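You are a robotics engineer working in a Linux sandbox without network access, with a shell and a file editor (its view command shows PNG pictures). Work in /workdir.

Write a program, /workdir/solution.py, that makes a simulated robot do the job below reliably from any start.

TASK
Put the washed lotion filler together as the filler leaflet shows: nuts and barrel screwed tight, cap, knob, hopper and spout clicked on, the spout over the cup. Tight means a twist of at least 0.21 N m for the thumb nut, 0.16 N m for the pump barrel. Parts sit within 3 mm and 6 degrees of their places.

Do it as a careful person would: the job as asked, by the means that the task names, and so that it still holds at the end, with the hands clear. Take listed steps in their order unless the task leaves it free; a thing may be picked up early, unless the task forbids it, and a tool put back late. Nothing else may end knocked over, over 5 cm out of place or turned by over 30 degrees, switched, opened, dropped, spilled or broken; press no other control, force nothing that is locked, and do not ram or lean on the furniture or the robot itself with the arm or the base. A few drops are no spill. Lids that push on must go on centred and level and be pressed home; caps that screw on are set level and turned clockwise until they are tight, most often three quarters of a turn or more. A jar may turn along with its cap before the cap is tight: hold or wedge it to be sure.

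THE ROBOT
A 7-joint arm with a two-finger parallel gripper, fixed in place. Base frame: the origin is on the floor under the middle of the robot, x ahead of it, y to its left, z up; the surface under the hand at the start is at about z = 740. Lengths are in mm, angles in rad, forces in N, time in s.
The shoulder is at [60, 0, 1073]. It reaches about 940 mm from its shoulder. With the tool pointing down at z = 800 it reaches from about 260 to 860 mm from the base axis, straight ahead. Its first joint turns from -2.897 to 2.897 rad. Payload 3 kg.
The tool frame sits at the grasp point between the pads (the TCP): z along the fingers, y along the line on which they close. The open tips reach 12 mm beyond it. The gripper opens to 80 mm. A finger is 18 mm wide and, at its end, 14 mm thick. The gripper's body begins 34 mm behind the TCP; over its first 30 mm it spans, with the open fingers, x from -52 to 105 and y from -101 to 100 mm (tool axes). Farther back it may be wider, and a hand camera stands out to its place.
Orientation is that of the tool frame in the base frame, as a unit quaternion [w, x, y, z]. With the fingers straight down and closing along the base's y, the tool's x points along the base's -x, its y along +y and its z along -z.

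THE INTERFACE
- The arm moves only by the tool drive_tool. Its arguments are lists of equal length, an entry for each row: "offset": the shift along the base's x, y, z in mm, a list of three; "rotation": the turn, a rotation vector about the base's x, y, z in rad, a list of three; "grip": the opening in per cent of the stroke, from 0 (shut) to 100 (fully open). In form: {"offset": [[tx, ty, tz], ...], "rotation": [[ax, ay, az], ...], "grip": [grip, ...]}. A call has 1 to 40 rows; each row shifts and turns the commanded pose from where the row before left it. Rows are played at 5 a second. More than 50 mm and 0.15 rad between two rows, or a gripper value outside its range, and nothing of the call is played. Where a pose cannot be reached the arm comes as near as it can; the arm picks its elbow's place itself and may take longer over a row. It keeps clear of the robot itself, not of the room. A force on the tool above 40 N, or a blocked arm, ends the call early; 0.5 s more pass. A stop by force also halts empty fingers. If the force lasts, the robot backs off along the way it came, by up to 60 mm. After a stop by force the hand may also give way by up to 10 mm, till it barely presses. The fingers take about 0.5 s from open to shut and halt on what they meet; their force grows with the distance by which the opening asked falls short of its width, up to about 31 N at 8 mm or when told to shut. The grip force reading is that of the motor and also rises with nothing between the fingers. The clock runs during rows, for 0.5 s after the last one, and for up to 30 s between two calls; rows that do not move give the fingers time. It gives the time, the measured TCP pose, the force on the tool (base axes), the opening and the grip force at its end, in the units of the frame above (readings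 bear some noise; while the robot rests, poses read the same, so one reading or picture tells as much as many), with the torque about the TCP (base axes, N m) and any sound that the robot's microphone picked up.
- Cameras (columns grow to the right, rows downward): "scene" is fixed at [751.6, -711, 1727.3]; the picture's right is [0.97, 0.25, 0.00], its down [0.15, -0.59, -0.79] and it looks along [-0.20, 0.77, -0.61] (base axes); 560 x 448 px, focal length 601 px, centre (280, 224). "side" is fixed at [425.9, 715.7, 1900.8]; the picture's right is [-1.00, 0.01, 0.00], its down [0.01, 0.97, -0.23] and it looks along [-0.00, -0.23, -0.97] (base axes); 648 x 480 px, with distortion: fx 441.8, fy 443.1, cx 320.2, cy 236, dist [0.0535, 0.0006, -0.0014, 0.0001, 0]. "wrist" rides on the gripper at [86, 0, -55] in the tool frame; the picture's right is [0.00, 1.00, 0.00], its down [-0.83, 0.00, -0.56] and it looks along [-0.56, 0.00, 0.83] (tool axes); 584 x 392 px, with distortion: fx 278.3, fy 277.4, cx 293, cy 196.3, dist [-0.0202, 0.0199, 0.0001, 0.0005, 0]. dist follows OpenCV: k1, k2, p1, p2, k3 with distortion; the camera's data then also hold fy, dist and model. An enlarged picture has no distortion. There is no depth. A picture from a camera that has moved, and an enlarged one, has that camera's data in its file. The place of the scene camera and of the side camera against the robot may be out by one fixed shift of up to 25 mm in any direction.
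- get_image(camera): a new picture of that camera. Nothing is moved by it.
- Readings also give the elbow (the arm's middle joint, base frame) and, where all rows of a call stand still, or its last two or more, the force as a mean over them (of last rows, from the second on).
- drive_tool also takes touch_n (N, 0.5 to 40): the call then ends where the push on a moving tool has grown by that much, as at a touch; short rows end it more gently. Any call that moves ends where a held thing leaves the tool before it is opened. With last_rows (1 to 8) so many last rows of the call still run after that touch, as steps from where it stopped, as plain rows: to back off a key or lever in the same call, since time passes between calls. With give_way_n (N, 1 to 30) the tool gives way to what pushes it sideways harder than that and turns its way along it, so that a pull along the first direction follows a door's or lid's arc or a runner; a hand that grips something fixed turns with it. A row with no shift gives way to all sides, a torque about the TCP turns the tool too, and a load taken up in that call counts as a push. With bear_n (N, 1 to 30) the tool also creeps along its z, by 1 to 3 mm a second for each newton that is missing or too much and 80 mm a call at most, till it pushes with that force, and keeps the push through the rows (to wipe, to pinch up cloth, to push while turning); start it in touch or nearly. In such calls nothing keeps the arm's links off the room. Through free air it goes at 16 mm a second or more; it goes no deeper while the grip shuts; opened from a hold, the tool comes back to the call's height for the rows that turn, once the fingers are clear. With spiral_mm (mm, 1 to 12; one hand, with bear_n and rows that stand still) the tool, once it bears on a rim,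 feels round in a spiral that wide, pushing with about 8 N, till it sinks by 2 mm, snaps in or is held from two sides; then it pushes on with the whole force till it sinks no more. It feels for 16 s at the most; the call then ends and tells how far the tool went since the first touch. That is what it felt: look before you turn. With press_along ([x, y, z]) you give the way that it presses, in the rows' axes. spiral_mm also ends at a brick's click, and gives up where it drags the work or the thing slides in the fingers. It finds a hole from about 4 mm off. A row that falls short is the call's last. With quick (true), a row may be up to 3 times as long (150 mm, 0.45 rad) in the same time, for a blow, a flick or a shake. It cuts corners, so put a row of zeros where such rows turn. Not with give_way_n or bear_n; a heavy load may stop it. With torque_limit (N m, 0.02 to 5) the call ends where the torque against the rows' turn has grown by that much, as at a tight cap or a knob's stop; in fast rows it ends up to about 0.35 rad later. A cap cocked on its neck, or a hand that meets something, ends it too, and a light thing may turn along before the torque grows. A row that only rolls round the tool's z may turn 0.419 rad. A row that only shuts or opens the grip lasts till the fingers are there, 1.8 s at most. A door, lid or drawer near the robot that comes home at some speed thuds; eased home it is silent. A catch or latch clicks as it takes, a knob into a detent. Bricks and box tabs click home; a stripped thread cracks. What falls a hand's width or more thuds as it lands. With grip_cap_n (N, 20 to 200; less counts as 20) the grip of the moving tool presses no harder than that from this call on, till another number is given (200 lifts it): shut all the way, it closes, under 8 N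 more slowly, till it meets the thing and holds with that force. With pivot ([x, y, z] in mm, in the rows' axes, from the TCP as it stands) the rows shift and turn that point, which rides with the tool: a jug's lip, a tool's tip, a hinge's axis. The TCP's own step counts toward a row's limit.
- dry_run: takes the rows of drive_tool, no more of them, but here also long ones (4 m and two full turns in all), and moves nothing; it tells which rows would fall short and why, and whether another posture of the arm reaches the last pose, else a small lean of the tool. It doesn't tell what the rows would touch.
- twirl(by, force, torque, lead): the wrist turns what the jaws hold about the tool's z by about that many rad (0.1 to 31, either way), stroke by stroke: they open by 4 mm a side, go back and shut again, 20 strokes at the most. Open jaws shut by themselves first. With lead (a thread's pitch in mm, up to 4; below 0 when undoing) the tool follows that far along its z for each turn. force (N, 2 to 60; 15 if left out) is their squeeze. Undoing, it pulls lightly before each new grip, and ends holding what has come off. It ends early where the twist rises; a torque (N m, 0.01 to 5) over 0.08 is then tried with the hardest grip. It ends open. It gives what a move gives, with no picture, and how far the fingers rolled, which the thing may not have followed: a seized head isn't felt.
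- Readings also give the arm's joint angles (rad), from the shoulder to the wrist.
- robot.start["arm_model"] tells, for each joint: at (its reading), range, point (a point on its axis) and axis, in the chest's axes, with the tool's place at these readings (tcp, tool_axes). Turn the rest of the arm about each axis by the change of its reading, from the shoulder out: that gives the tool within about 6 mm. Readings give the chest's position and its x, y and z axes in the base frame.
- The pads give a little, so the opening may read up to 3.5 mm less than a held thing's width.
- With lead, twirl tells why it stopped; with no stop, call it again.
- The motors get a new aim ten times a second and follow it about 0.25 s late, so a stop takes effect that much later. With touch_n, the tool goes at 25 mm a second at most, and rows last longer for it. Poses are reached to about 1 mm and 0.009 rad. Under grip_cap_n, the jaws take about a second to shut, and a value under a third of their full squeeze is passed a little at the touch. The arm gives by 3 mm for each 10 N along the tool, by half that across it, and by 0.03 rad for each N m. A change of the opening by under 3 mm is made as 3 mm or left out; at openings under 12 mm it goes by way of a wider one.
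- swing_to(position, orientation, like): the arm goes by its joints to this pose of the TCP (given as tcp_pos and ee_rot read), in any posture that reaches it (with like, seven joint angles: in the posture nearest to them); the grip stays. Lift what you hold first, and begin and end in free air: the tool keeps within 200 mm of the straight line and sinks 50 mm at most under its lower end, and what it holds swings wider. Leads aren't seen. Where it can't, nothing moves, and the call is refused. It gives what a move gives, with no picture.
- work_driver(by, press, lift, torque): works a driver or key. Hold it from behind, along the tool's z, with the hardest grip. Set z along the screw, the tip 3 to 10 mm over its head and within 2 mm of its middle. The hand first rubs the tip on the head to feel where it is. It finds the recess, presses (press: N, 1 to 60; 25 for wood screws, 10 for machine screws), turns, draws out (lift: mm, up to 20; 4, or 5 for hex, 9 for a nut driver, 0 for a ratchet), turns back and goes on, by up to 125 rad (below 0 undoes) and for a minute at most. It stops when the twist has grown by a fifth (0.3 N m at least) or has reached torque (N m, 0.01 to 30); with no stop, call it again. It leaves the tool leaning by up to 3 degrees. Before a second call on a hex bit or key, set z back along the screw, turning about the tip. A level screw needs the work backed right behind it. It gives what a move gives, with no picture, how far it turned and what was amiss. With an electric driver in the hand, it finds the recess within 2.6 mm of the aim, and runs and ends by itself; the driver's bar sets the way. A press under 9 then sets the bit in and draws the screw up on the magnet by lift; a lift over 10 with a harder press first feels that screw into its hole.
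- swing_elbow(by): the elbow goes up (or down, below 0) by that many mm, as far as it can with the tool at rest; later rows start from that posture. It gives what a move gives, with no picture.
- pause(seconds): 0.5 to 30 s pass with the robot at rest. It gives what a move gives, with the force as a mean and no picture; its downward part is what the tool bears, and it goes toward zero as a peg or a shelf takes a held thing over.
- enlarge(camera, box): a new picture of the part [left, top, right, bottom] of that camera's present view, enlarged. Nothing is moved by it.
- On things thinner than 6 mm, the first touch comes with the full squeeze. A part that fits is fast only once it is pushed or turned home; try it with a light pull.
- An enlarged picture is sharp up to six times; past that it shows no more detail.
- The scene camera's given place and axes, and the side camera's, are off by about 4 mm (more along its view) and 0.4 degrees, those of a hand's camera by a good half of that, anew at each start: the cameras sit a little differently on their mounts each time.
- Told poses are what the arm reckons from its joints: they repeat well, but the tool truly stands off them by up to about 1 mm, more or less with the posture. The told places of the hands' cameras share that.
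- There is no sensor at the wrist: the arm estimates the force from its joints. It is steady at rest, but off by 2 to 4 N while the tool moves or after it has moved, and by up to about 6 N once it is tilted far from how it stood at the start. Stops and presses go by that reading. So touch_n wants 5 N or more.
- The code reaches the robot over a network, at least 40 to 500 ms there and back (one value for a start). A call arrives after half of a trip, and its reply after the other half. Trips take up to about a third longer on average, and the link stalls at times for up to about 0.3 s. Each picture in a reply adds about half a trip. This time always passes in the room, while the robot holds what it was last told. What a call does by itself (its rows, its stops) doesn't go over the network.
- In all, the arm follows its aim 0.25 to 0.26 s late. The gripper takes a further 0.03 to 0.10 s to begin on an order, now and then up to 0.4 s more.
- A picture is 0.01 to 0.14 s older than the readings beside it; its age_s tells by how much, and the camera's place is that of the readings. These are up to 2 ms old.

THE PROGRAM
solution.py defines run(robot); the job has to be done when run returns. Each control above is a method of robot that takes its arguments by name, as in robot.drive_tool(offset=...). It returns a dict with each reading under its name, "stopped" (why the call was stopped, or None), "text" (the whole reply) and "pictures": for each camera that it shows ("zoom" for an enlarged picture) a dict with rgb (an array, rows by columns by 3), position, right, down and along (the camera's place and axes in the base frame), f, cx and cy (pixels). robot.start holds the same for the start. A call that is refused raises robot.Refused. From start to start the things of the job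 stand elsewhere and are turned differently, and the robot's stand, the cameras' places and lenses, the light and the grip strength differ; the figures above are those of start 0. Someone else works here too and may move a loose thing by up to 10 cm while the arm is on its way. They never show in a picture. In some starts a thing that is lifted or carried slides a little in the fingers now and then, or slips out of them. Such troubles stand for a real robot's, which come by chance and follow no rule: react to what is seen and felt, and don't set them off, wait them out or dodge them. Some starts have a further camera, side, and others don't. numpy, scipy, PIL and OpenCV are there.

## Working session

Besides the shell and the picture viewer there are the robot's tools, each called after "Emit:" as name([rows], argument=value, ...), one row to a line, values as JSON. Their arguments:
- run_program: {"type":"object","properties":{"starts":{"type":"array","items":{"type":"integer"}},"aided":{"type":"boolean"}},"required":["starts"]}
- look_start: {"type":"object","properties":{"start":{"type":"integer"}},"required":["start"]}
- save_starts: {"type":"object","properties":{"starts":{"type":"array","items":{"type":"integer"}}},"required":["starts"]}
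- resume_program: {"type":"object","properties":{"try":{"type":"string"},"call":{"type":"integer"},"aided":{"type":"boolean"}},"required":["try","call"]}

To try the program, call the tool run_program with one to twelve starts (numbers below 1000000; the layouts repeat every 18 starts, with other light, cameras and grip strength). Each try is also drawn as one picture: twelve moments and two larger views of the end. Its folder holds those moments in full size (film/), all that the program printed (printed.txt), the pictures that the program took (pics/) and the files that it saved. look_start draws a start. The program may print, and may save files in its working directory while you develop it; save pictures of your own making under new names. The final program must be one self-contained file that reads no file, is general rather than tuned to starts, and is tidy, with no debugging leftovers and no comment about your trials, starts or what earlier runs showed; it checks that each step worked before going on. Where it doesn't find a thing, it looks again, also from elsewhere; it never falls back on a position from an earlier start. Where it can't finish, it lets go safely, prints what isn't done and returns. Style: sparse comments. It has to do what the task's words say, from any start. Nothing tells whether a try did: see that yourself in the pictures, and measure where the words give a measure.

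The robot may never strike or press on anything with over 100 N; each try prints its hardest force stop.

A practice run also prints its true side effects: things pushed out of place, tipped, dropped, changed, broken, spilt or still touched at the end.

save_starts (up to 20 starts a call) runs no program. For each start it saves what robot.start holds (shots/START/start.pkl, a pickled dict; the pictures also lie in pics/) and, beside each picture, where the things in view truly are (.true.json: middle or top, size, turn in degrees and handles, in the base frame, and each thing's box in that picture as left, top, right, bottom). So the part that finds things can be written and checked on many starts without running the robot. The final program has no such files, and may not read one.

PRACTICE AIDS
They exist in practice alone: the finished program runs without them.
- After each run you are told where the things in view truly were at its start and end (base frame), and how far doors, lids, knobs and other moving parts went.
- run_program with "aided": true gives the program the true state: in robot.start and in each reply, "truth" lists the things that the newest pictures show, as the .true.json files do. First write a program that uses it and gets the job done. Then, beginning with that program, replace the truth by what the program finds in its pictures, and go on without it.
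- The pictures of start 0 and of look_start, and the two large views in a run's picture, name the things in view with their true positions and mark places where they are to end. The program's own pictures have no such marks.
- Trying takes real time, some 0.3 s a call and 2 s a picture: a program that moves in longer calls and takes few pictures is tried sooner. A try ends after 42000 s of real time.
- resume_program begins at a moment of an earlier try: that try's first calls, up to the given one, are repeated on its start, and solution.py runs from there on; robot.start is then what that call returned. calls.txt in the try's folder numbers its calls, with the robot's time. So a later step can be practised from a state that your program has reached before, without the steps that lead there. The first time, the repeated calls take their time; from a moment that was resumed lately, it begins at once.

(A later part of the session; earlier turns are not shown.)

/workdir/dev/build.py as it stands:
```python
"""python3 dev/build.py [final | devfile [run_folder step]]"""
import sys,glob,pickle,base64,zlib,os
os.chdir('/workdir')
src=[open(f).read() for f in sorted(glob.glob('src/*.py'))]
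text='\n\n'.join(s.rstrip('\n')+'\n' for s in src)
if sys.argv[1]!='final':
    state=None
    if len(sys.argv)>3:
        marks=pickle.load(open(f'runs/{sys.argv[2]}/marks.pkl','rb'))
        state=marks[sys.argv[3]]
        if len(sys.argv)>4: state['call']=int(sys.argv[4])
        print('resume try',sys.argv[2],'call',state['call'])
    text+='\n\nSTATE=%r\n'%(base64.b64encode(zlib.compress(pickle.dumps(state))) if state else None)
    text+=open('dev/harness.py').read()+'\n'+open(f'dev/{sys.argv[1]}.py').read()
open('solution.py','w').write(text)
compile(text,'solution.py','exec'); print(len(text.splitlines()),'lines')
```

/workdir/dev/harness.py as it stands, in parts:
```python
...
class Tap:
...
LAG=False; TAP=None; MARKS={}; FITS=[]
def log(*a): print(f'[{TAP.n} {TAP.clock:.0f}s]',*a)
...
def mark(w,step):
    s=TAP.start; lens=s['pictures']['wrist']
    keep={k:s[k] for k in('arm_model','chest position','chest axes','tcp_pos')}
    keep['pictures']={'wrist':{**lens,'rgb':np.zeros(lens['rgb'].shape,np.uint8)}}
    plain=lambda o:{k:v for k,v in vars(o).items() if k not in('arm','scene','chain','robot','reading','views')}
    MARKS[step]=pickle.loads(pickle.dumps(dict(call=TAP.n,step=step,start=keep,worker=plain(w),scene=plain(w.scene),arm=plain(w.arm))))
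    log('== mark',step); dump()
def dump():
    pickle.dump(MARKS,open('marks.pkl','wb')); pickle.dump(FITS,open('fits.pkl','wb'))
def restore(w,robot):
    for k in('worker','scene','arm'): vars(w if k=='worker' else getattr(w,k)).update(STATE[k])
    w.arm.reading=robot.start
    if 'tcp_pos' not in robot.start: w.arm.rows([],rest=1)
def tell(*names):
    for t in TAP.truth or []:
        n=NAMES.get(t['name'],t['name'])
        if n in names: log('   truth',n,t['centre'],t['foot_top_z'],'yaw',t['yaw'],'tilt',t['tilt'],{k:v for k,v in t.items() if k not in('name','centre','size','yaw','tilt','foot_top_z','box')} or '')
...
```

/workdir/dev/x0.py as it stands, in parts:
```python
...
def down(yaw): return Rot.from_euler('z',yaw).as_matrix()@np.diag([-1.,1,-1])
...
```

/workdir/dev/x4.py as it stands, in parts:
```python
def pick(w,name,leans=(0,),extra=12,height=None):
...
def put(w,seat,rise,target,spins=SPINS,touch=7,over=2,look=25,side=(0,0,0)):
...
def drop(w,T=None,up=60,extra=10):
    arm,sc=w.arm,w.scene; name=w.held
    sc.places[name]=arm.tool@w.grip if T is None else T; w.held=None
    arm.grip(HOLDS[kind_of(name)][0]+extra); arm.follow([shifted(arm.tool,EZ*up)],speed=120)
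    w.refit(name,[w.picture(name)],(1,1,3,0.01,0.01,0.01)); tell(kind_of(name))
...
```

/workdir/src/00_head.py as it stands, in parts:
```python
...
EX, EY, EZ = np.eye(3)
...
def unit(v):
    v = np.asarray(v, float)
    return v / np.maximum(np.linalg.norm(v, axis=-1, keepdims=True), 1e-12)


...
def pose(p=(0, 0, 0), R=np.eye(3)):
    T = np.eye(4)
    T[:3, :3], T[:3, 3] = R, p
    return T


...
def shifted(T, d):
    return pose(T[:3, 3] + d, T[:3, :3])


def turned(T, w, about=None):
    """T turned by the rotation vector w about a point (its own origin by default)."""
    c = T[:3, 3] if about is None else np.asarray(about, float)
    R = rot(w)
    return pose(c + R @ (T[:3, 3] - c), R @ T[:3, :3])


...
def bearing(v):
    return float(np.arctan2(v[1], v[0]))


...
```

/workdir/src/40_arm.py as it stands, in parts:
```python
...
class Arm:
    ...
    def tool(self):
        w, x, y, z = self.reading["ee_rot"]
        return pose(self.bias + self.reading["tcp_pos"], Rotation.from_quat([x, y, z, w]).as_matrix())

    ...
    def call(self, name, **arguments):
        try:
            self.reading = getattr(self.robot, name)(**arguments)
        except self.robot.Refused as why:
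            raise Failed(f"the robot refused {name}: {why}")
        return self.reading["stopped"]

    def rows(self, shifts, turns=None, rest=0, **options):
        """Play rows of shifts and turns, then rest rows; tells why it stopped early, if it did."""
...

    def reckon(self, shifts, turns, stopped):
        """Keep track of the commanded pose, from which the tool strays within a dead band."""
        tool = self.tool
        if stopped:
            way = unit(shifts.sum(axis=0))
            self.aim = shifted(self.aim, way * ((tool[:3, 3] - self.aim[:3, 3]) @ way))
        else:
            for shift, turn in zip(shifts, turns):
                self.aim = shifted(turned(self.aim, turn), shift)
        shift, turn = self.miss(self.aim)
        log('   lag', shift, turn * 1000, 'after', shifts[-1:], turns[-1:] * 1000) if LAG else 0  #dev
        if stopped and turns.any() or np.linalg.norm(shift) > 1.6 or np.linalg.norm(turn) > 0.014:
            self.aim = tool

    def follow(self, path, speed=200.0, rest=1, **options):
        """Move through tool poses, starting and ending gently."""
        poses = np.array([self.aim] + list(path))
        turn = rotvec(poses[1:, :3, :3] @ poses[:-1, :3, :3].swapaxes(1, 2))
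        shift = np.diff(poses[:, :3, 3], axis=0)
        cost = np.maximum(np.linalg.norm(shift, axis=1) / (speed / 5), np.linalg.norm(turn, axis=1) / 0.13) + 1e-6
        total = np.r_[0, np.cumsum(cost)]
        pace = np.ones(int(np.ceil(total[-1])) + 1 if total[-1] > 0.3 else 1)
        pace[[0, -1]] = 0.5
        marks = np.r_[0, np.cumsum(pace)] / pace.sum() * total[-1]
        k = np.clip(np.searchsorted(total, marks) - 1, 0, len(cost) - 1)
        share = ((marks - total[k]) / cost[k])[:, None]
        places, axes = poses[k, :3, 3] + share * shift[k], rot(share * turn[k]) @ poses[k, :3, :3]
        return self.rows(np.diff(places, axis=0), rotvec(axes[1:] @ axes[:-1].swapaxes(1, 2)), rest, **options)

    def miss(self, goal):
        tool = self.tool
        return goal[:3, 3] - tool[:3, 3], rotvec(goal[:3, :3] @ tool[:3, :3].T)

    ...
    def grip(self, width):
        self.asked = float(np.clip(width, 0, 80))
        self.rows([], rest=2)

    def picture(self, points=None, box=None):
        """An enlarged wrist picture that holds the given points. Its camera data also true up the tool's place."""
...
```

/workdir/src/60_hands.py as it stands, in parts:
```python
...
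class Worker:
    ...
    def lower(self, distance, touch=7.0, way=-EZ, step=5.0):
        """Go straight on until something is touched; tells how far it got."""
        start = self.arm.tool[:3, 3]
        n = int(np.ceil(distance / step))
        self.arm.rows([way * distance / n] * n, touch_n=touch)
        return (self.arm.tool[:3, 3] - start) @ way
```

```bash
cd /workdir; head -8 runs/013_start0/printed.txt | cut -c1-220
cat dev/lib1.py > dev/x4.py; cat >> dev/x4.py <<'E'
def run(robot):
    global TAP
    TAP=Tap(robot); w=Worker(TAP); restore(w,robot); P=w.scene.places; arm=w.arm
    arm.rows([],rest=1); arm.aim=arm.tool; arm.asked=arm.opening
    def nut():
        arm.robot.enlarge(camera='wrist',box=[150,200,440,392])
        return [t['yaw'] for t in TAP.truth if t['name'] in('thumb nut',) and t['centre'][2]>770]
    def st(tag,n=30):
        M=[]
        for i in range(n): M.append(robot.pause(seconds=0.5)['ft_torque'][2])
        print(tag,'yaw %.1f'%np.degrees(bearing(arm.tool[:3,1])),'Mz %.3f sd %.2f'%(np.mean(M),np.std(M)),'op',arm.opening,arm.reading.get('sound') or '',nut())
    st('free')
    arm.rows([EZ*0],[EZ*0.05],rest=3); st('free +')
    arm.rows([EZ*0],[EZ*-0.05],rest=3); st('free -')
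    arm.grip(0); arm.rows([],rest=3); st('grip')
    for k in range(12):
        arm.call('drive_tool',offset=[[0,0,0]]*4,rotation=[[0,0,-0.03]]+[[0,0,0]]*3,grip=[0]*4); st(k)
    arm.grip(45); st('open'); arm.grip(0); st('shut')
    for k in range(12):
        arm.call('drive_tool',offset=[[0,0,0]]*4,rotation=[[0,0,0.04]]+[[0,0,0]]*3,grip=[0]*4); st(k)
    dump()
E
python3 dev/build.py x4 011_start0 nutdown 148
```

```text
[151 376s]    > drive_tool {} | ft_force: [-0.5, -2.3, 1.2] ft_torque: [0.13, -0.15, -0.34] opening: 28.9 stopped in row 2: the held thing left the tool; the commanded pose is now the measured one
[151 376s] free + yaw -175.2 M [0.13, -0.15, -0.34] F [-0.5 -2.3  1.2] op 28.9 None
[152 377s] free - yaw 179.4 M [-0.03, 0.02, 0.21] F [ 0.54 -0.2  -0.54] op 28.7 None
[154 380s] grip yaw 179.2 M [0.0, 0.32, 0.06] F [ 0.24 -0.09 -0.38] op 28.7 None
[(-46.0, [361.0, 452.0, 777.0]), (-106.0, [459.0, 408.0, 801.0])]
[156 381s] 0 yaw 178.4 M [-0.15, -0.32, 0.1] F [ 0.06 -0.74 -0.15] op 28.7 None
[157 383s] 1 yaw 177.0 M [0.05, 0.29, 0.16] F [-0.31 -0.91  0.13] op 28.7 None
[158 384s] 2 yaw 176.1 M [0.15, 0.43, 0.12] F [ 0.14 -1.28  0.42] op 28.7 None
resume try 011_start0 call 148
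1006 lines
```

Emit:
resume_program(try="012_start0", call=148, aided=true)

```text
start 0: the program ran to its end; ended at 1484 s after 961 calls; force stops 0; side effects: fill nut0 is still touched; picture: runs/014_start0/film.png
truly, at the start (base frame, mm): filler base middle [361.0, 452.0, 777.0], turned -46.0 degrees; valve block middle [213.0, 739.0, 759.0], turned -45.0 degrees; check valve middle [-35.0, 633.0, 759.0], turned 179.0 degrees; check valve middle [46.0, 601.0, 759.0], turned 134.0 degrees; gasket middle [103.0, 629.0, 755.0], turned -45.0 degrees; port cover middle [158.0, 684.0, 766.0], turned -45.0 degrees; piston middle [576.0, 221.0, 812.0], turned -45.0 degrees; dose collar middle [602.0, 112.0, 753.0], turned -135.0 degrees; drip cup middle [415.0, 220.0, 756.0], turned -117.0 degrees; hopper lid middle [501.0, 309.0, 760.0], turned -5.0 degrees; thumb nut middle [74.0, 553.0, 753.0], turned -45.0 degrees; thumb nut middle [213.0, 385.0, 748.0], turned -146.0 degrees; pump barrel middle [647.0, 292.0, 792.0], turned -45.0 degrees; barrel cap middle [498.0, 143.0, 754.0], turned -45.0 degrees; plunger knob middle [534.0, 97.0, 758.0], turned 118.0 degrees; spout middle [657.0, 210.0, 754.0], turned 82.0 degrees
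truly, at the end (base frame, mm): filler base middle [361.0, 452.0, 777.0], turned -46.0 degrees; valve block middle [390.0, 479.0, 765.0], turned -46.0 degrees; gasket middle [390.0, 479.0, 781.0], turned -46.0 degrees; port cover middle [388.0, 480.0, 796.0], turned -46.0 degrees; piston middle [576.0, 221.0, 812.0], turned -45.0 degrees; dose collar middle [602.0, 112.0, 753.0], turned -135.0 degrees; drip cup middle [415.0, 220.0, 756.0], turned -117.0 degrees; hopper lid middle [501.0, 309.0, 760.0], turned -5.0 degrees; thumb nut middle [459.0, 407.0, 801.0], turned -108.0 degrees; thumb nut middle [213.0, 385.0, 748.0], turned -146.0 degrees; pump barrel middle [647.0, 292.0, 792.0], turned -45.0 degrees; barrel cap middle [498.0, 143.0, 754.0], turned -45.0 degrees; plunger knob middle [534.0, 97.0, 758.0], turned 118.0 degrees; spout middle [657.0, 210.0, 754.0], turned 82.0 degrees; hopper middle [582.0, 357.0, 800.0], turned -45.0 degrees; filler pump tray middle [569.0, 214.0, 750.0], turned -45.0 degrees
free yaw 171.4 Mz 0.020 sd 0.10 op 28.7  [-112.0]
free + yaw 174.2 Mz -0.225 sd 0.01 op 29.3  [-112.0]
free - yaw 171.4 Mz -0.077 sd 0.09 op 28.7  [-112.0]
grip yaw 171.4 Mz -0.097 sd 0.10 op 28.7  [-113.0]
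0 yaw 169.9 Mz 0.039 sd 0.10 op 28.7  [-114.0]
1 yaw 168.4 Mz 0.118 sd 0.10 op 28.7  [-116.0]
2 yaw 166.4 Mz -0.042 sd 0.12 op 28.7  [-117.0]
3 yaw 164.6 Mz -0.212 sd 0.10 op 28.7  [-119.0]
4 yaw 162.9 Mz -0.081 sd 0.12 op 28.7  [-121.0]
5 yaw 161.3 Mz -0.161 sd 0.10 op 28.7  [-122.0]
6 yaw 159.8 Mz -0.151 sd 0.11 op 28.7  [-123.0]
7 yaw 157.8 Mz -0.207 sd 0.09 op 28.9  [-125.0]
8 yaw 156.1 Mz -0.045 sd 0.10 op 28.9  [-126.0]
9 yaw 154.4 Mz -0.015 sd 0.09 op 28.9  [-127.0]
10 yaw 152.9 Mz 0.087 sd 0.08 op 28.9  [-127.0]
11 yaw 150.9 Mz -0.026 sd 0.09 op 29.1  [-128.0]
open yaw 150.4 Mz -0.126 sd 0.00 op 45.0  [-127.0]
shut yaw 150.5 Mz -0.003 sd 0.10 op 29.1  [-128.0]
0 yaw 152.8 Mz 0.023 sd 0.09 op 28.9  [-128.0]
1 yaw 154.9 Mz -0.001 sd 0.11 op 28.7  [-128.0]
2 yaw 156.9 Mz -0.112 sd 0.10 op 28.7  [-128.0]
3 yaw 158.9 Mz -0.254 sd 0.09 op 28.7  [-127.0]
4 yaw 161.5 Mz -0.347 sd 0.13 op 28.7  [-124.0]
5 yaw 163.7 Mz -0.269 sd 0.10 op 28.7  [-122.0]
6 yaw 165.9 Mz -0.353 sd 0.11 op 28.7  [-120.0]
7 yaw 168.4 Mz -0.353 sd 0.10 op 28.7  [-117.0]
8 yaw 170.8 Mz -0.300 sd 0.10 op 28.7  [-115.0]
9 yaw 172.8 Mz -0.189 sd 0.10 op 28.7  [-112.0]
10 yaw 175.4 Mz -0.135 sd 0.09 op 28.7  [-110.0]
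11 yaw 177.4 Mz -0.170 sd 0.08 op 28.7  [-108.0]
```

```bash
cd /workdir; cat dev/lib1.py > dev/x4.py; cat >> dev/x4.py <<'E'
def run(robot):
    global TAP
    TAP=Tap(robot); w=Worker(TAP); restore(w,robot); P=w.scene.places; arm=w.arm
    arm.asked=45; arm.rows([],rest=1); arm.aim=arm.tool
    def nut():
        arm.robot.enlarge(camera='wrist',box=[150,200,440,392])
        return [t['yaw'] for t in TAP.truth if t['name'] in('thumb nut',) and t['centre'][2]>770]
    def st(tag): print(tag,'z %.1f'%arm.tool[2,3],'F',arm.force,arm.reading['ft_force'],'op',arm.opening,arm.reading['grasp_force'],arm.reading.get('sound') or '')
    arm.rows([EZ*4],rest=3); st('free')
    arm.grip(0); arm.rows([],rest=3); st('grip')
    for k in range(9):
        arm.call('drive_tool',offset=[[0,0,-1.5]]+[[0,0,0]]*2,rotation=[[0,0,0]]*3,grip=[0]*3); st(k)
    arm.call('pause',seconds=5); st('later')
    arm.grip(45); arm.rows([],rest=2); st('open')
    arm.aim=arm.tool; arm.follow([pose([*arm.tool[:2,3],807.5],arm.tool[:3,:3])],rest=3); print(nut())
    for tq in (0.3,0.4,0.5,0.7,1.0):
        arm.call('twirl',by=1.5,force=30,torque=tq,lead=0.01); print(tq,nut())
    dump()
E
python3 dev/build.py x4 011_start0 nutdown 148
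```

```text
resume try 011_start0 call 148
1003 lines
```

Emit:
resume_program(try="012_start0", call=148, aided=true)

```text
start 0: the program ran to its end; ended at 466 s after 28 calls; force stops 1, the hardest at 54 N; side effects: none; picture: runs/015_start0/film.png
truly, at the start (base frame, mm): filler base middle [361.0, 452.0, 777.0], turned -46.0 degrees; valve block middle [213.0, 739.0, 759.0], turned -45.0 degrees; check valve middle [-35.0, 633.0, 759.0], turned 179.0 degrees; check valve middle [46.0, 601.0, 759.0], turned 134.0 degrees; gasket middle [103.0, 629.0, 755.0], turned -45.0 degrees; port cover middle [158.0, 684.0, 766.0], turned -45.0 degrees; piston middle [576.0, 221.0, 812.0], turned -45.0 degrees; dose collar middle [602.0, 112.0, 753.0], turned -135.0 degrees; drip cup middle [415.0, 220.0, 756.0], turned -117.0 degrees; hopper lid middle [501.0, 309.0, 760.0], turned -5.0 degrees; thumb nut middle [74.0, 553.0, 753.0], turned -45.0 degrees; thumb nut middle [213.0, 385.0, 748.0], turned -146.0 degrees; pump barrel middle [647.0, 292.0, 792.0], turned -45.0 degrees; barrel cap middle [498.0, 143.0, 754.0], turned -45.0 degrees; plunger knob middle [534.0, 97.0, 758.0], turned 118.0 degrees; spout middle [657.0, 210.0, 754.0], turned 82.0 degrees
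truly, at the end (base frame, mm): filler base middle [361.0, 451.0, 777.0], turned -46.0 degrees; valve block middle [390.0, 479.0, 765.0], turned -46.0 degrees; gasket middle [390.0, 478.0, 781.0], turned -46.0 degrees; port cover middle [389.0, 479.0, 796.0], turned -46.0 degrees; piston middle [576.0, 221.0, 812.0], turned -45.0 degrees; dose collar middle [602.0, 112.0, 753.0], turned -135.0 degrees; drip cup middle [415.0, 220.0, 756.0], turned -117.0 degrees; hopper lid middle [501.0, 309.0, 760.0], turned -5.0 degrees; thumb nut middle [459.0, 406.0, 801.0], turned -126.0 degrees; thumb nut middle [213.0, 385.0, 748.0], turned -146.0 degrees; pump barrel middle [647.0, 292.0, 792.0], turned -45.0 degrees; barrel cap middle [498.0, 143.0, 754.0], turned -45.0 degrees; plunger knob middle [534.0, 97.0, 758.0], turned 118.0 degrees; spout middle [657.0, 210.0, 754.0], turned 82.0 degrees; hopper middle [582.0, 357.0, 800.0], turned -45.0 degrees; filler pump tray middle [569.0, 214.0, 750.0], turned -45.0 degrees
0.8 
2 z 810.8 F [-1.84 -2.95  8.69] [-1.8, -2.9, 8.8] op 28.5 30.5 
3 z 810.8 F [-3.11 -4.31 13.09] [-2.8, -3.9, 12.4] op 28.5 31.6 
4 z 810.8 F [-3.73 -4.99 15.29] [-3.6, -4.7, 14.8] op 28.5 30.8 
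5 z 810.7 F [-4.96 -6.3  19.55] [-5.1, -6.4, 19.8] op 28.5 31.0 
6 z 810.7 F [-5.7  -7.08 21.95] [-5.5, -7.1, 21.8] op 28.5 31.5 
7 z 810.6 F [-6.29 -7.7  24.06] [-6.4, -7.8, 24.1] op 28.5 30.8 
8 z 809.6 F [-7.14 -8.69 27.69] [-7.0, -8.7, 28.0] op 28.5 30.4 
[162 394s]    > pause {'seconds': 5} | ft_force: [-6.8, -8.7, 27.1] mean force: [-6.82, -8.44, 27.28] ft_torque: [0.12, 0.14, -0.08] opening: 28.5
later z 809.4 F [-6.82 -8.44 27.28] [-6.8, -8.7, 27.1] op 28.5 31.2 
open z 809.5 F [-0.18 -1.4  -0.39] [-0.2, -1.4, -0.4] op 44.5 0.0 
[165 398s]    > drive_tool {} | ft_force: [-0.7, -1.4, 2.3] ft_torque: [0.26, -0.03, -0.27] opening: 44.5 stops so far: 1, the hardest at 54 N stopped in row 2: the force on the tool passed its limit at 54 N (the readings are from after the stop); the commanded pose is now the measured one
[-112.0]
[167 409s]    > twirl {'by': 1.5, 'force': 30, 'torque': 0.3, 'lead': 0.01} | ft_force: [0.1, -1.1, -1.0] mean force: [0.08, -1.18, -1.0] ft_torque: [0.13, -0.01, -0.11] opening: 44.6 stops so far: 1, the hardest at 54 N fingers rolled: 0.0 strokes: 2 stopped: the twist at the wrist rose to the torque asked for
0.3 [-115.0]
[169 420s]    > twirl {'by': 1.5, 'force': 30, 'torque': 0.4, 'lead': 0.01} | ft_force: [0.4, -0.7, -0.2] mean force: [0.43, -0.83, -0.19] ft_torque: [0.04, -0.12, -0.24] opening: 44.6 stops so far: 1, the hardest at 54 N fingers rolled: 0.017 strokes: 2 stopped: the twist at the wrist rose to the torque asked for
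0.4 [-122.0]
[171 436s]    > twirl {'by': 1.5, 'force': 30, 'torque': 0.5, 'lead': 0.01} | ft_force: [-0.6, 0.2, -1.0] mean force: [-0.56, -0.2, -0.73] ft_torque: [-0.07, -0.08, -0.22] opening: 44.6 stops so far: 1, the hardest at 54 N fingers rolled: 1.501 strokes: 3
0.5 [-125.0]
[173 452s]    > twirl {'by': 1.5, 'force': 30, 'torque': 0.7, 'lead': 0.01} | ft_force: [0.3, -0.8, -0.1] mean force: [0.31, -0.75, -0.15] ft_torque: [0.15, -0.09, -0.2] opening: 44.3 stops so far: 1, the hardest at 54 N fingers rolled: 1.501 strokes: 2
0.7 [-126.0]
[175 466s]    > twirl {'by': 1.5, 'force': 30, 'torque': 1.0, 'lead': 0.01} | ft_force: [-1.2, -0.5, 0.3] mean force: [-1.26, -0.3, 0.31] ft_torque: [0.09, -0.12, -0.19] opening: 45.4 stops so far: 1, the hardest at 54 N fingers rolled: 1.501 strokes: 2
1.0 [-126.0]
```

```bash
cd /workdir; head -14 runs/015_start0/printed.txt | cut -c1-250; sed -n 148,170p runs/015_start0/calls.txt
```

```text
free z 810.5 F [-0.02 -0.16 -1.1 ] [0.0, -0.1, -1.1] op 44.8 0.1 
grip z 810.9 F [ 0.35 -0.48 -0.47] [-0.2, -0.4, -0.6] op 28.5 31.3 
0 z 810.9 F [-0.01 -1.01  1.71] [0.3, -1.0, 1.9] op 28.5 31.0 
1 z 810.9 F [-1.1  -2.18  6.26] [-1.6, -2.1, 6.5] op 28.5 30.8 
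2 z 810.8 F [-1.84 -2.95  8.69] [-1.8, -2.9, 8.8] op 28.5 30.5 
3 z 810.8 F [-3.11 -4.31 13.09] [-2.8, -3.9, 12.4] op 28.5 31.6 
4 z 810.8 F [-3.73 -4.99 15.29] [-3.6, -4.7, 14.8] op 28.5 30.8 
5 z 810.7 F [-4.96 -6.3  19.55] [-5.1, -6.4, 19.8] op 28.5 31.0 
6 z 810.7 F [-5.7  -7.08 21.95] [-5.5, -7.1, 21.8] op 28.5 31.5 
7 z 810.6 F [-6.29 -7.7  24.06] [-6.4, -7.8, 24.1] op 28.5 30.8 
8 z 809.6 F [-7.14 -8.69 27.69] [-7.0, -8.7, 28.0] op 28.5 30.4 
[162 394s]    > pause {'seconds': 5} | ft_force: [-6.8, -8.7, 27.1] mean force: [-6.82, -8.44, 27.28] ft_torque: [0.12, 0.14, -0.08] opening: 28.5
later z 809.4 F [-6.82 -8.44 27.28] [-6.8, -8.7, 27.1] op 28.5 31.2 
open z 809.5 F [-0.18 -1.4  -0.39] [-0.2, -1.4, -0.4] op 44.5 0.0 
148 371.9 s twirl
149 372.7 s drive_tool
150 374.2 s drive_tool
151 375.5 s drive_tool
152 376.7 s drive_tool
153 378.0 s drive_tool
154 379.3 s drive_tool
155 380.6 s drive_tool
156 381.8 s drive_tool
157 383.1 s drive_tool
158 384.4 s drive_tool
159 385.6 s drive_tool
160 386.9 s drive_tool
161 388.2 s drive_tool
162 393.9 s pause
163 396.0 s drive_tool
164 397.0 s drive_tool
165 398.1 s drive_tool
166 398.2 s enlarge
167 408.9 s twirl
168 409.1 s enlarge
169 420.4 s twirl
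170 420.6 s enlarge
```

View /workdir/runs/015_start0/film.png

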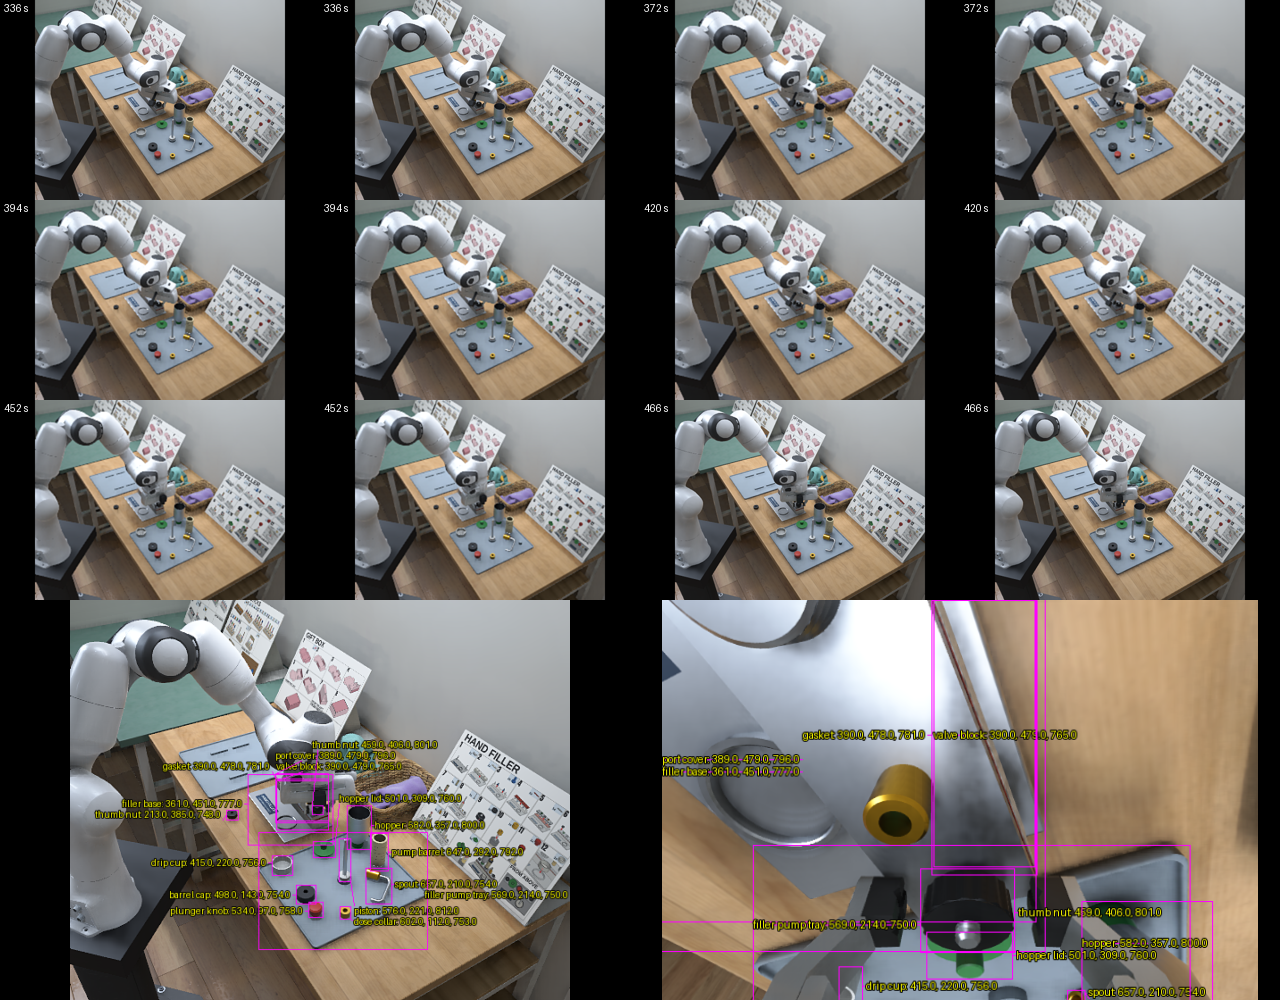

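```bash
cd /workdir; cat dev/lib1.py > dev/x4.py; cat >> dev/x4.py <<'E'
def run(robot):
    global TAP
    TAP=Tap(robot); w=Worker(TAP); restore(w,robot); P=w.scene.places; arm=w.arm
    arm.asked=45; arm.rows([],rest=1); arm.aim=arm.tool
    def st(tag): print(tag,arm.tool[:3,3],'F',arm.force,'op',arm.opening,arm.reading['stopped'] or '')
    def go(d,g,n=2,**k): arm.call('drive_tool',offset=[list(d)]+[[0,0,0]]*n,rotation=[[0,0,0]]*(n+1),grip=[g]*(n+1),**k)
    go((0,0,7),56); st('free'); go((0,0,0),0,6); st('grip')
    go((0,0,-3),0); st('push'); go((0,0,-3),0); st('push')
    go((0,0,0),56,5); st('open'); go((0,0,0),56,5); st('open'); go((0,0,1.5),56); st('up1.5'); go((0,0,3),56); st('up3')
    z=arm.tool[2,3]; go((0,0,813-z),56); go((0,0,0),0,6); st('grip')
    r=unit(arm.tool[:3,3]*[1,1,0]-[60,0,0]); t=np.cross(EZ,r)
    for d in (-3*EZ,-3*EZ,-1.5*r,-1.5*r,-3*EZ-1.5*r,1.5*t,-3*t):
        go(d,0); st(d)
    dump()
E
python3 dev/build.py x4 011_start0 nutdown 148
```

```text
resume try 011_start0 call 148
999 lines
```

Emit:
resume_program(try="012_start0", call=148)

```text
start 0: the program ran to its end; ended at 398 s after 18 calls; force stops 0; side effects: fill nut0 is still touched; picture: runs/016_start0/film.png
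truly, at the start (base frame, mm): filler base middle [361.0, 452.0, 777.0], turned -46.0 degrees; valve block middle [213.0, 739.0, 759.0], turned -45.0 degrees; check valve middle [-35.0, 633.0, 759.0], turned 179.0 degrees; check valve middle [46.0, 601.0, 759.0], turned 134.0 degrees; gasket middle [103.0, 629.0, 755.0], turned -45.0 degrees; port cover middle [158.0, 684.0, 766.0], turned -45.0 degrees; piston middle [576.0, 221.0, 812.0], turned -45.0 degrees; dose collar middle [602.0, 112.0, 753.0], turned -135.0 degrees; drip cup middle [415.0, 220.0, 756.0], turned -117.0 degrees; hopper lid middle [501.0, 309.0, 760.0], turned -5.0 degrees; thumb nut middle [74.0, 553.0, 753.0], turned -45.0 degrees; thumb nut middle [213.0, 385.0, 748.0], turned -146.0 degrees; pump barrel middle [647.0, 292.0, 792.0], turned -45.0 degrees; barrel cap middle [498.0, 143.0, 754.0], turned -45.0 degrees; plunger knob middle [534.0, 97.0, 758.0], turned 118.0 degrees; spout middle [657.0, 210.0, 754.0], turned 82.0 degrees
truly, at the end (base frame, mm): filler base middle [361.0, 452.0, 777.0], turned -46.0 degrees; valve block middle [390.0, 479.0, 765.0], turned -46.0 degrees; gasket middle [390.0, 479.0, 781.0], turned -46.0 degrees; port cover middle [389.0, 480.0, 796.0], turned -46.0 degrees; piston middle [576.0, 221.0, 812.0], turned -45.0 degrees; dose collar middle [602.0, 112.0, 753.0], turned -135.0 degrees; drip cup middle [415.0, 220.0, 756.0], turned -117.0 degrees; hopper lid middle [501.0, 309.0, 760.0], turned -5.0 degrees; thumb nut middle [459.0, 408.0, 801.0], turned -112.0 degrees; thumb nut middle [213.0, 385.0, 748.0], turned -146.0 degrees; pump barrel middle [647.0, 292.0, 792.0], turned -45.0 degrees; barrel cap middle [498.0, 143.0, 754.0], turned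 -45.0 degrees; plunger knob middle [534.0, 97.0, 758.0], turned 118.0 degrees; spout middle [657.0, 210.0, 754.0], turned 82.0 degrees; hopper middle [582.0, 357.0, 800.0], turned -45.0 degrees; filler pump tray middle [569.0, 214.0, 750.0], turned -45.0 degrees
free [457.51 408.36 814.19] F [ 0.03 -0.5  -1.19] op 44.8 
grip [457.51 408.36 814.09] F [ 0.17 -0.63 -1.  ] op 28.5 
push [457.51 408.36 814.09] F [-1.6  -2.73  5.52] op 28.5 
push [457.51 408.36 814.09] F [-3.54 -4.8  12.19] op 28.5 
open [457.51 408.36 814.09] F [ 0.1  -0.57 -1.14] op 44.5 
open [457.51 408.26 814.09] F [ 0.08 -0.58 -1.18] op 44.5 
up1.5 [457.81 408.26 808.99] F [-0.61 -0.91  1.  ] op 44.5 
up3 [457.81 408.16 812.69] F [ 0.09 -0.98 -0.93] op 44.5 
grip [457.51 408.16 812.69] F [-0.96 -1.23 -0.55] op 28.5 
[-0. -0. -3.] [457.51 408.16 812.69] F [-2.58 -3.32  5.91] op 28.5 
[-0. -0. -3.] [457.61 408.16 812.59] F [-4.51 -5.41 12.5 ] op 28.5 
[-1.05 -1.07 -0.  ] [457.51 408.16 812.59] F [-2.08 -1.91 11.11] op 28.5 
[-1.05 -1.07 -0.  ] [457.51 408.16 812.59] F [0.26 1.49 9.8 ] op 28.5 
[-1.05 -1.07 -3.  ] [457.51 408.16 812.49] F [ 3.05  3.54 14.03] op 28.5 
[-1.07  1.05  0.  ] [457.51 408.16 812.49] F [ 3.18 -0.65 15.13] op 28.5 
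[ 2.15 -2.09 -0.  ] [457.51 408.16 812.39] F [ 0.35  4.74 14.45] op 28.5
```

```bash
cd /workdir
python3 - <<'E'
s=open('/workdir/src/40_arm.py').read()
old=s[s.index("    def reckon(self"):s.index("    def follow(self")]
new='''    def reckon(self, shifts, turns, stopped):
        """Keep track of the commanded pose, from which the tool strays by its dead band and its give."""
        tool = self.tool
        if not stopped:
            for shift, turn in zip(shifts, turns):
                self.aim = shifted(turned(self.aim, turn), shift)
        elif "measured one" in stopped or turns.any():
            self.aim = tool
        else:
            way = unit(shifts.sum(axis=0))
            self.aim = shifted(self.aim, way * ((tool[:3, 3] - self.aim[:3, 3]) @ way))
        log('   lag', self.miss(self.aim)[0], self.miss(self.aim)[1] * 1000, 'after', shifts[-1:], turns[-1:] * 1000) if LAG else 0  #dev

'''
open('/workdir/src/40_arm.py','w').write(s.replace(old,new))
E
grep -h "stopped" runs/*/printed.txt | sed 's/.*stopped/stopped/; s/[0-9.]\+/N/g' | sort | uniq -c | sort -rn | cut -c1-330 | head -20
cat dev/lib1.py > dev/x4.py; cat >> dev/x4.py <<'E'
def run(robot):
    global TAP
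    TAP=Tap(robot); w=Worker(TAP); restore(w,robot); P=w.scene.places; arm=w.arm
    def on(name,x,y,z): return lambda:P[name]@pose([x,y,z])
    try:
        arm.asked=45; arm.rows([],rest=1); arm.aim=arm.tool
        P['nut 1']=arm.tool@w.grip; w.held=None
        arm.follow([shifted(arm.tool,EZ*60)])
        mark(w,'barrel')
        pick(w,'barrel'); put(w,on('cover',0,0,10.4),13,'cover',over=-1,look=20)
        z=lambda:(arm.tool@w.grip)[2,3]-P['cover'][2,3]-10.4
        w.lower(5,6,step=1); log('at',z(),arm.force); mark(w,'barreldown')
        for k in range(10):
            s=arm.call('twirl',by=2,force=15,torque=0.25,lead=2); arm.aim=arm.tool; arm.asked=arm.opening
            arm.picture(box=[100,100,490,392]); log('z',z()); tell('barrel')
            if s: break
        mark(w,'barreltight')
    finally: dump()
E
python3 dev/build.py x4 011_start0 nutdown 148
```

```text
     13 stopped in row N: the force on the tool changed by as much as was asked; the commanded pose now lies on the row's line, as far along as the tool got
      6 stopped: the twist at the wrist rose to the torque asked for
      2 stopped': None, 'ft_force': [-N, -N, -N], 'mean force': [-N, -N, -N], 'ft_torque': [N, -N, -N], 'opening': N, 'fingers rolled': N, 'strokes': N, 'pictures': {}}
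      2 stopped in row N: the force on the tool passed its limit at N N (the readings are from after the stop); the commanded pose is now the measured one
      1 stopped': None, 'text': 'would fall short: row N (row N: the arm is stretched; short by N mm and N rad; no clear posture reaches the last pose from here)', 'would fall short': 'row N (row N: the arm is stretched; short by N mm and N rad; no clear posture reaches the last pose from here)', 'pictures': {}}
      1 stopped': None, 'text': 'clock: N\ntcp_pos: [N, N, N]\nee_rot: [N, -N, N, -N]\nft_force: [N, N, N]\nft_torque: [N, N, N]\nopening: N\ngrasp_force: N\njoint angles: [N, -N, N, N, N, N, N]\nelbow: [N, N, N]\nchest position: [-N, -N, N]\nchest axes: [[N, N, N], [N, N, N], [N, N, N]]', 'clock': N, 'tcp_pos': [N, N, N], 'ee_r
      1 stopped': None, 'ft_force': [-N, -N, N], 'mean force': [-N, -N, -N], 'ft_torque': [N, N, -N], 'opening': N, 'fingers rolled': N, 'strokes': N, 'pictures': {}}
      1 stopped': None, 'ft_force': [-N, -N, -N], 'mean force': [-N, -N, -N], 'ft_torque': [-N, -N, -N], 'opening': N, 'fingers rolled': N, 'strokes': N, 'pictures': {}}
      1 stopped', 'text', 'clock', 'tcp_pos', 'ee_rot', 'ft_force', 'ft_torque', 'opening', 'grasp_force', 'joint angles', 'elbow', "joints allow a turn about the tool's z of", 'chest position', 'chest axes', 'pictures'] [] N
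      1 stopped in row N: the held thing left the tool; the commanded pose is now the measured one
      1 stopped in row N: it sank and bears again, or is held from two sides; the commanded pose is now the measured one
resume try 011_start0 call 148
1002 lines
```

Emit:
resume_program(try="012_start0", call=148, aided=true)

```text
start 0: the program crashed; ended at 397 s after 18 calls; force stops 0; side effects: fill barrel is still touched; picture: runs/017_start0/film.png
truly, at the start (base frame, mm): filler base middle [361.0, 452.0, 777.0], turned -46.0 degrees; valve block middle [213.0, 739.0, 759.0], turned -45.0 degrees; check valve middle [-35.0, 633.0, 759.0], turned 179.0 degrees; check valve middle [46.0, 601.0, 759.0], turned 134.0 degrees; gasket middle [103.0, 629.0, 755.0], turned -45.0 degrees; port cover middle [158.0, 684.0, 766.0], turned -45.0 degrees; piston middle [576.0, 221.0, 812.0], turned -45.0 degrees; dose collar middle [602.0, 112.0, 753.0], turned -135.0 degrees; drip cup middle [415.0, 220.0, 756.0], turned -117.0 degrees; hopper lid middle [501.0, 309.0, 760.0], turned -5.0 degrees; thumb nut middle [74.0, 553.0, 753.0], turned -45.0 degrees; thumb nut middle [213.0, 385.0, 748.0], turned -146.0 degrees; pump barrel middle [647.0, 292.0, 792.0], turned -45.0 degrees; barrel cap middle [498.0, 143.0, 754.0], turned -45.0 degrees; plunger knob middle [534.0, 97.0, 758.0], turned 118.0 degrees; spout middle [657.0, 210.0, 754.0], turned 82.0 degrees
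truly, at the end (base frame, mm): filler base middle [361.0, 452.0, 777.0], turned -46.0 degrees; valve block middle [390.0, 479.0, 765.0], turned -46.0 degrees; check valve middle [428.0, 440.0, 777.0], turned 89.0 degrees; gasket middle [390.0, 479.0, 781.0], turned -46.0 degrees; port cover middle [389.0, 480.0, 796.0], turned -46.0 degrees; piston middle [576.0, 221.0, 812.0], turned -45.0 degrees; dose collar middle [602.0, 112.0, 753.0], turned -135.0 degrees; drip cup middle [415.0, 220.0, 756.0], turned -117.0 degrees; hopper lid middle [501.0, 309.0, 760.0], turned -5.0 degrees; thumb nut middle [459.0, 408.0, 801.0], turned -111.0 degrees; thumb nut middle [213.0, 385.0, 748.0], turned -146.0 degrees; pump barrel middle [389.0, 480.0, 847.0], turned -16.0 degrees; barrel cap middle [498.0, 143.0, 754.0], turned -45.0 degrees; plunger knob middle [534.0, 97.0, 758.0], turned 118.0 degrees; spout middle [657.0, 210.0, 754.0], turned 82.0 degrees; hopper middle [582.0, 357.0, 800.0], turned -45.0 degrees
9 -0.12  0.84 -1.03] [ 0.46  0.51 -0.    1.79 -0.    0.84 -1.11]
[152 377s]   fit barrel [646.44 291.68 744.96] z[  0.   0. 100.] yaw-45.0 moved [-0.56 -0.32 -0.04] score 0.81 seen 1.00
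[154 379s]   fit barrel [646.36 291.57 744.91] z[  0.   0. 100.] yaw-45.0 moved [-0.07 -0.11 -0.05] score 0.82 seen 1.00
[155 381s]   trim [-0.11  0.25 -0.  ] [2.83 2.83 0.  ]
[156 382s] lowered 28.19751526451823 [-0.1  0.   0.7]
[158 385s] opening 38.0 31.1 [ 0.   -0.92  0.97] [0.05, -0.1, -0.18]
[158 385s] grasp off [-0.85 -0.59 -0.24]
[159 387s] lifted 38.0 [ 0.11 -0.47 -2.2 ] [0.04, -0.11, -0.17]
[160 387s]   in hand barrel [ 0.34 -0.18 -0.27] [ 0.32 -1.01  0.  ] score 0.85 seen 0.92
[160 387s]    truth barrel [647.0, 291.0, 828.0] [780.0, 876.0] yaw -45.0 tilt 0 
[160 387s] merit 0.9976768493335899
[161 392s] travel [388.29 478.9  911.76] top 972 room 25.0 miss [0.85 0.48] q [ 0.6   0.33  0.38  2.1  -0.2   0.75 -0.98] [ 0.97  0.31 -0.    2.09 -0.02  0.74 -1.1 ]
[162 392s]   fit cover [388.42 479.61 782.87] z[ -0.23   0.2  100.  ] yaw-45.8 moved [0.   0.37 0.  ] score 0.91 seen 0.42
[163 392s]   in hand barrel [ 0.02 -0.   -0.06] [-0.12 -0.29 -0.  ] score 0.85 seen 0.91
[165 395s]   trim [0.19 0.48 0.  ] [1.67 4.58 0.  ]
[166 397s]    > drive_tool {'touch_n': 7} | ft_force: [0.0, 0.8, 1.0] ft_torque: [0.01, -0.02, -0.16] opening: 38.0 stopped in row 4: the force on the tool changed by as much as was asked; the commanded pose now lies on the row's line, as far along as the tool got
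Traceback (most recent call last):
  File "solution.py", line 994, in run
    pick(w,'barrel'); put(w,on('cover',0,0,10.4),13,'cover',over=-1,look=20)
                      ~~~^^^^^^^^^^^^^^^^^^^^^^^^^^^^^^^^^^^^^^^^^^^^^^^^^^^
  File "solution.py", line 974, in put
    d=w.lower(rise+4+over,touch); arm.rows([],rest=3)
  File "solution.py", line 879, in lower
    self.arm.rows([way * distance / n] * n, touch_n=touch)
    ~~~~~~~~~~~~~^^^^^^^^^^^^^^^^^^^^^^^^^^^^^^^^^^^^^^^^^
  File "solution.py", line 602, in rows
    self.reckon(shifts, turns, bool(stopped))
    ~~~~~~~~~~~^^^^^^^^^^^^^^^^^^^^^^^^^^^^^^
  File "solution.py", line 611, in reckon
    elif "measured one" in stopped or turns.any():
         ^^^^^^^^^^^^^^^^^^^^^^^^^
TypeError: argument of type 'bool' is not iterable
```

```bash
cd /workdir; sed -i 's/self.reckon(shifts, turns, bool(stopped))/self.reckon(shifts, turns, stopped)/' src/40_arm.py
python3 - <<'E'
s=open('/workdir/dev/x4.py').read()
s=s.replace("""        mark(w,'barreltight')
""","""        drop(w,on('cover',0,0,10.4)(),60,14)
        mark(w,'piston')
        pick(w,'piston',extra=14); put(w,on('barrel',0,0,12.1),84,'barrel',over=2,look=20,touch=12)
        mark(w,'pistonin')
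""")
open('/workdir/dev/x4.py','w').write(s)
E
python3 dev/build.py x4 011_start0 nutdown 148
```

```text
resume try 011_start0 call 148
1005 lines
```

Emit:
resume_program(try="012_start0", call=148, aided=true)

```text
start 0: the program ran to its end; ended at 564 s after 58 calls; force stops 0; side effects: fill piston is still touched; picture: runs/018_start0/film.png
truly, at the start (base frame, mm): filler base middle [361.0, 452.0, 777.0], turned -46.0 degrees; valve block middle [213.0, 739.0, 759.0], turned -45.0 degrees; check valve middle [-35.0, 633.0, 759.0], turned 179.0 degrees; check valve middle [46.0, 601.0, 759.0], turned 134.0 degrees; gasket middle [103.0, 629.0, 755.0], turned -45.0 degrees; port cover middle [158.0, 684.0, 766.0], turned -45.0 degrees; piston middle [576.0, 221.0, 812.0], turned -45.0 degrees; dose collar middle [602.0, 112.0, 753.0], turned -135.0 degrees; drip cup middle [415.0, 220.0, 756.0], turned -117.0 degrees; hopper lid middle [501.0, 309.0, 760.0], turned -5.0 degrees; thumb nut middle [74.0, 553.0, 753.0], turned -45.0 degrees; thumb nut middle [213.0, 385.0, 748.0], turned -146.0 degrees; pump barrel middle [647.0, 292.0, 792.0], turned -45.0 degrees; barrel cap middle [498.0, 143.0, 754.0], turned -45.0 degrees; plunger knob middle [534.0, 97.0, 758.0], turned 118.0 degrees; spout middle [657.0, 210.0, 754.0], turned 82.0 degrees
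truly, at the end (base frame, mm): filler base middle [361.0, 452.0, 777.0], turned -46.0 degrees; valve block middle [390.0, 479.0, 765.0], turned -46.0 degrees; check valve middle [351.0, 519.0, 777.0], turned 141.0 degrees; gasket middle [390.0, 479.0, 781.0], turned -46.0 degrees; port cover middle [389.0, 480.0, 796.0], turned -46.0 degrees; piston middle [388.0, 480.0, 872.0], turned 0.0 degrees; dose collar middle [602.0, 112.0, 753.0], turned -135.0 degrees; drip cup middle [415.0, 220.0, 756.0], turned -117.0 degrees; hopper lid middle [501.0, 309.0, 760.0], turned -5.0 degrees; thumb nut middle [459.0, 408.0, 801.0], turned -111.0 degrees; thumb nut middle [213.0, 385.0, 748.0], turned -146.0 degrees; pump barrel middle [389.0, 480.0, 841.0], turned -14.0 degrees; barrel cap middle [498.0, 143.0, 754.0], turned -45.0 degrees; plunger knob middle [534.0, 97.0, 758.0], turned 118.0 degrees; spout middle [657.0, 210.0, 754.0], turned 82.0 degrees; hopper middle [582.0, 357.0, 800.0], turned -45.0 degrees
   > twirl {'by': 2, 'force': 15, 'torque': 0.25, 'lead': 2} | ft_force: [-0.2, -0.4, 0.4] mean force: [-0.29, -0.5, 0.26] ft_torque: [-0.03, -0.1, -0.21] opening: 58.0 fingers rolled: 2.007 strokes: 3
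[183 519s] z 2.387742673565617
[183 519s]    truth barrel [389.0, 480.0, 841.0] [793.0, 888.0] yaw 14.0 tilt 0 
[184 532s]    > twirl {'by': 2, 'force': 15, 'torque': 0.25, 'lead': 2} | ft_force: [-0.7, -1.0, -0.2] mean force: [-0.67, -0.82, -0.32] ft_torque: [-0.01, -0.2, -0.22] opening: 58.3 fingers rolled: 0.209 strokes: 2 stopped: the twist at the wrist rose to the torque asked for
[185 532s] z 2.7481522284898343
[185 532s]    truth barrel [389.0, 480.0, 841.0] [793.0, 888.0] yaw -14.0 tilt 0 
[188 536s]   fit barrel [387.49 479.66 792.98] z[  0.04  -0.12 100.  ] yaw-45.8 moved [-0.81  0.18 -0.3 ] score 0.93 seen 0.90
[188 536s]    truth barrel [389.0, 480.0, 841.0] [793.0, 888.0] yaw -14.0 tilt 0 
[188 536s] == mark piston
[188 536s] merit 0.9982693151441954
[189 539s] travel [576. 221. 948.] top 945 room 25.0 miss [0.69 0.46] q [ 1.16  0.27 -0.77  2.15  0.26  0.81  1.53] [ 0.4   0.2  -0.    2.16 -0.    0.79  1.71]
[190 539s]   fit piston [575.02 220.68 744.96] z[  0.   0. 100.] yaw-45.0 moved [-0.98 -0.32 -0.04] score 0.89 seen 1.00
[192 541s]   fit piston [575.05 220.72 744.88] z[  0.   0. 100.] yaw-45.0 moved [ 0.03  0.04 -0.08] score 0.88 seen 1.00
[193 543s]   trim [-0.46 -0.25  0.  ] [4.02 1.96 0.  ]
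[194 544s] lowered 28.100924902885218 [ 0.1 -1.1  1.9]
[196 547s] opening 9.5 30.5 [-0.14 -1.17  2.01] [0.12, -0.12, -0.05]
[196 547s] grasp off [ 0.16 -0.43 -0.79]
[197 550s] lifted 9.9 [-0.39 -2.04 -1.76] [0.21, -0.13, -0.11]
[198 550s]   in hand piston [-0.11 -0.13 -0.16] [ 0.1  0.5 -0. ] score 0.92 seen 0.88
[198 550s]    truth piston [576.0, 222.0, 848.0] [780.0, 915.0] yaw -45.0 tilt 0 
[198 550s] merit 0.9986457189976858
[199 554s] travel [ 387.66  479.58 1036.14] top 1036 room 21.1 miss [0.85 0.63] q [ 1.52  0.16 -0.56  1.99  0.09  1.02  1.45] [ 0.97  0.13 -0.    2.   -0.    1.01  1.51]
[200 554s]   fit barrel [387.65 479.14 792.98] z[  0.04  -0.12 100.  ] yaw-45.8 moved [ 0.16 -0.52 -0.  ] score 0.92 seen 0.83
[201 554s]   in hand piston [ 0.2  -0.   -0.12] [-0.06 -0.14  0.  ] score 0.87 seen 0.89
[203 557s]   trim [-0.26 -0.39  0.  ] [4.3  6.25 0.  ]
[204 558s]   trim [ 0.14 -0.09  0.  ] [-2.54  3.99  0.  ]
[206 564s] lowered 87.39999999999998 of 88 off [ 0.67  0.62 -0.45] [-0.93 -1.85  4.48] [0.12, -0.14, -0.12]
[206 564s] == mark pistonin
```

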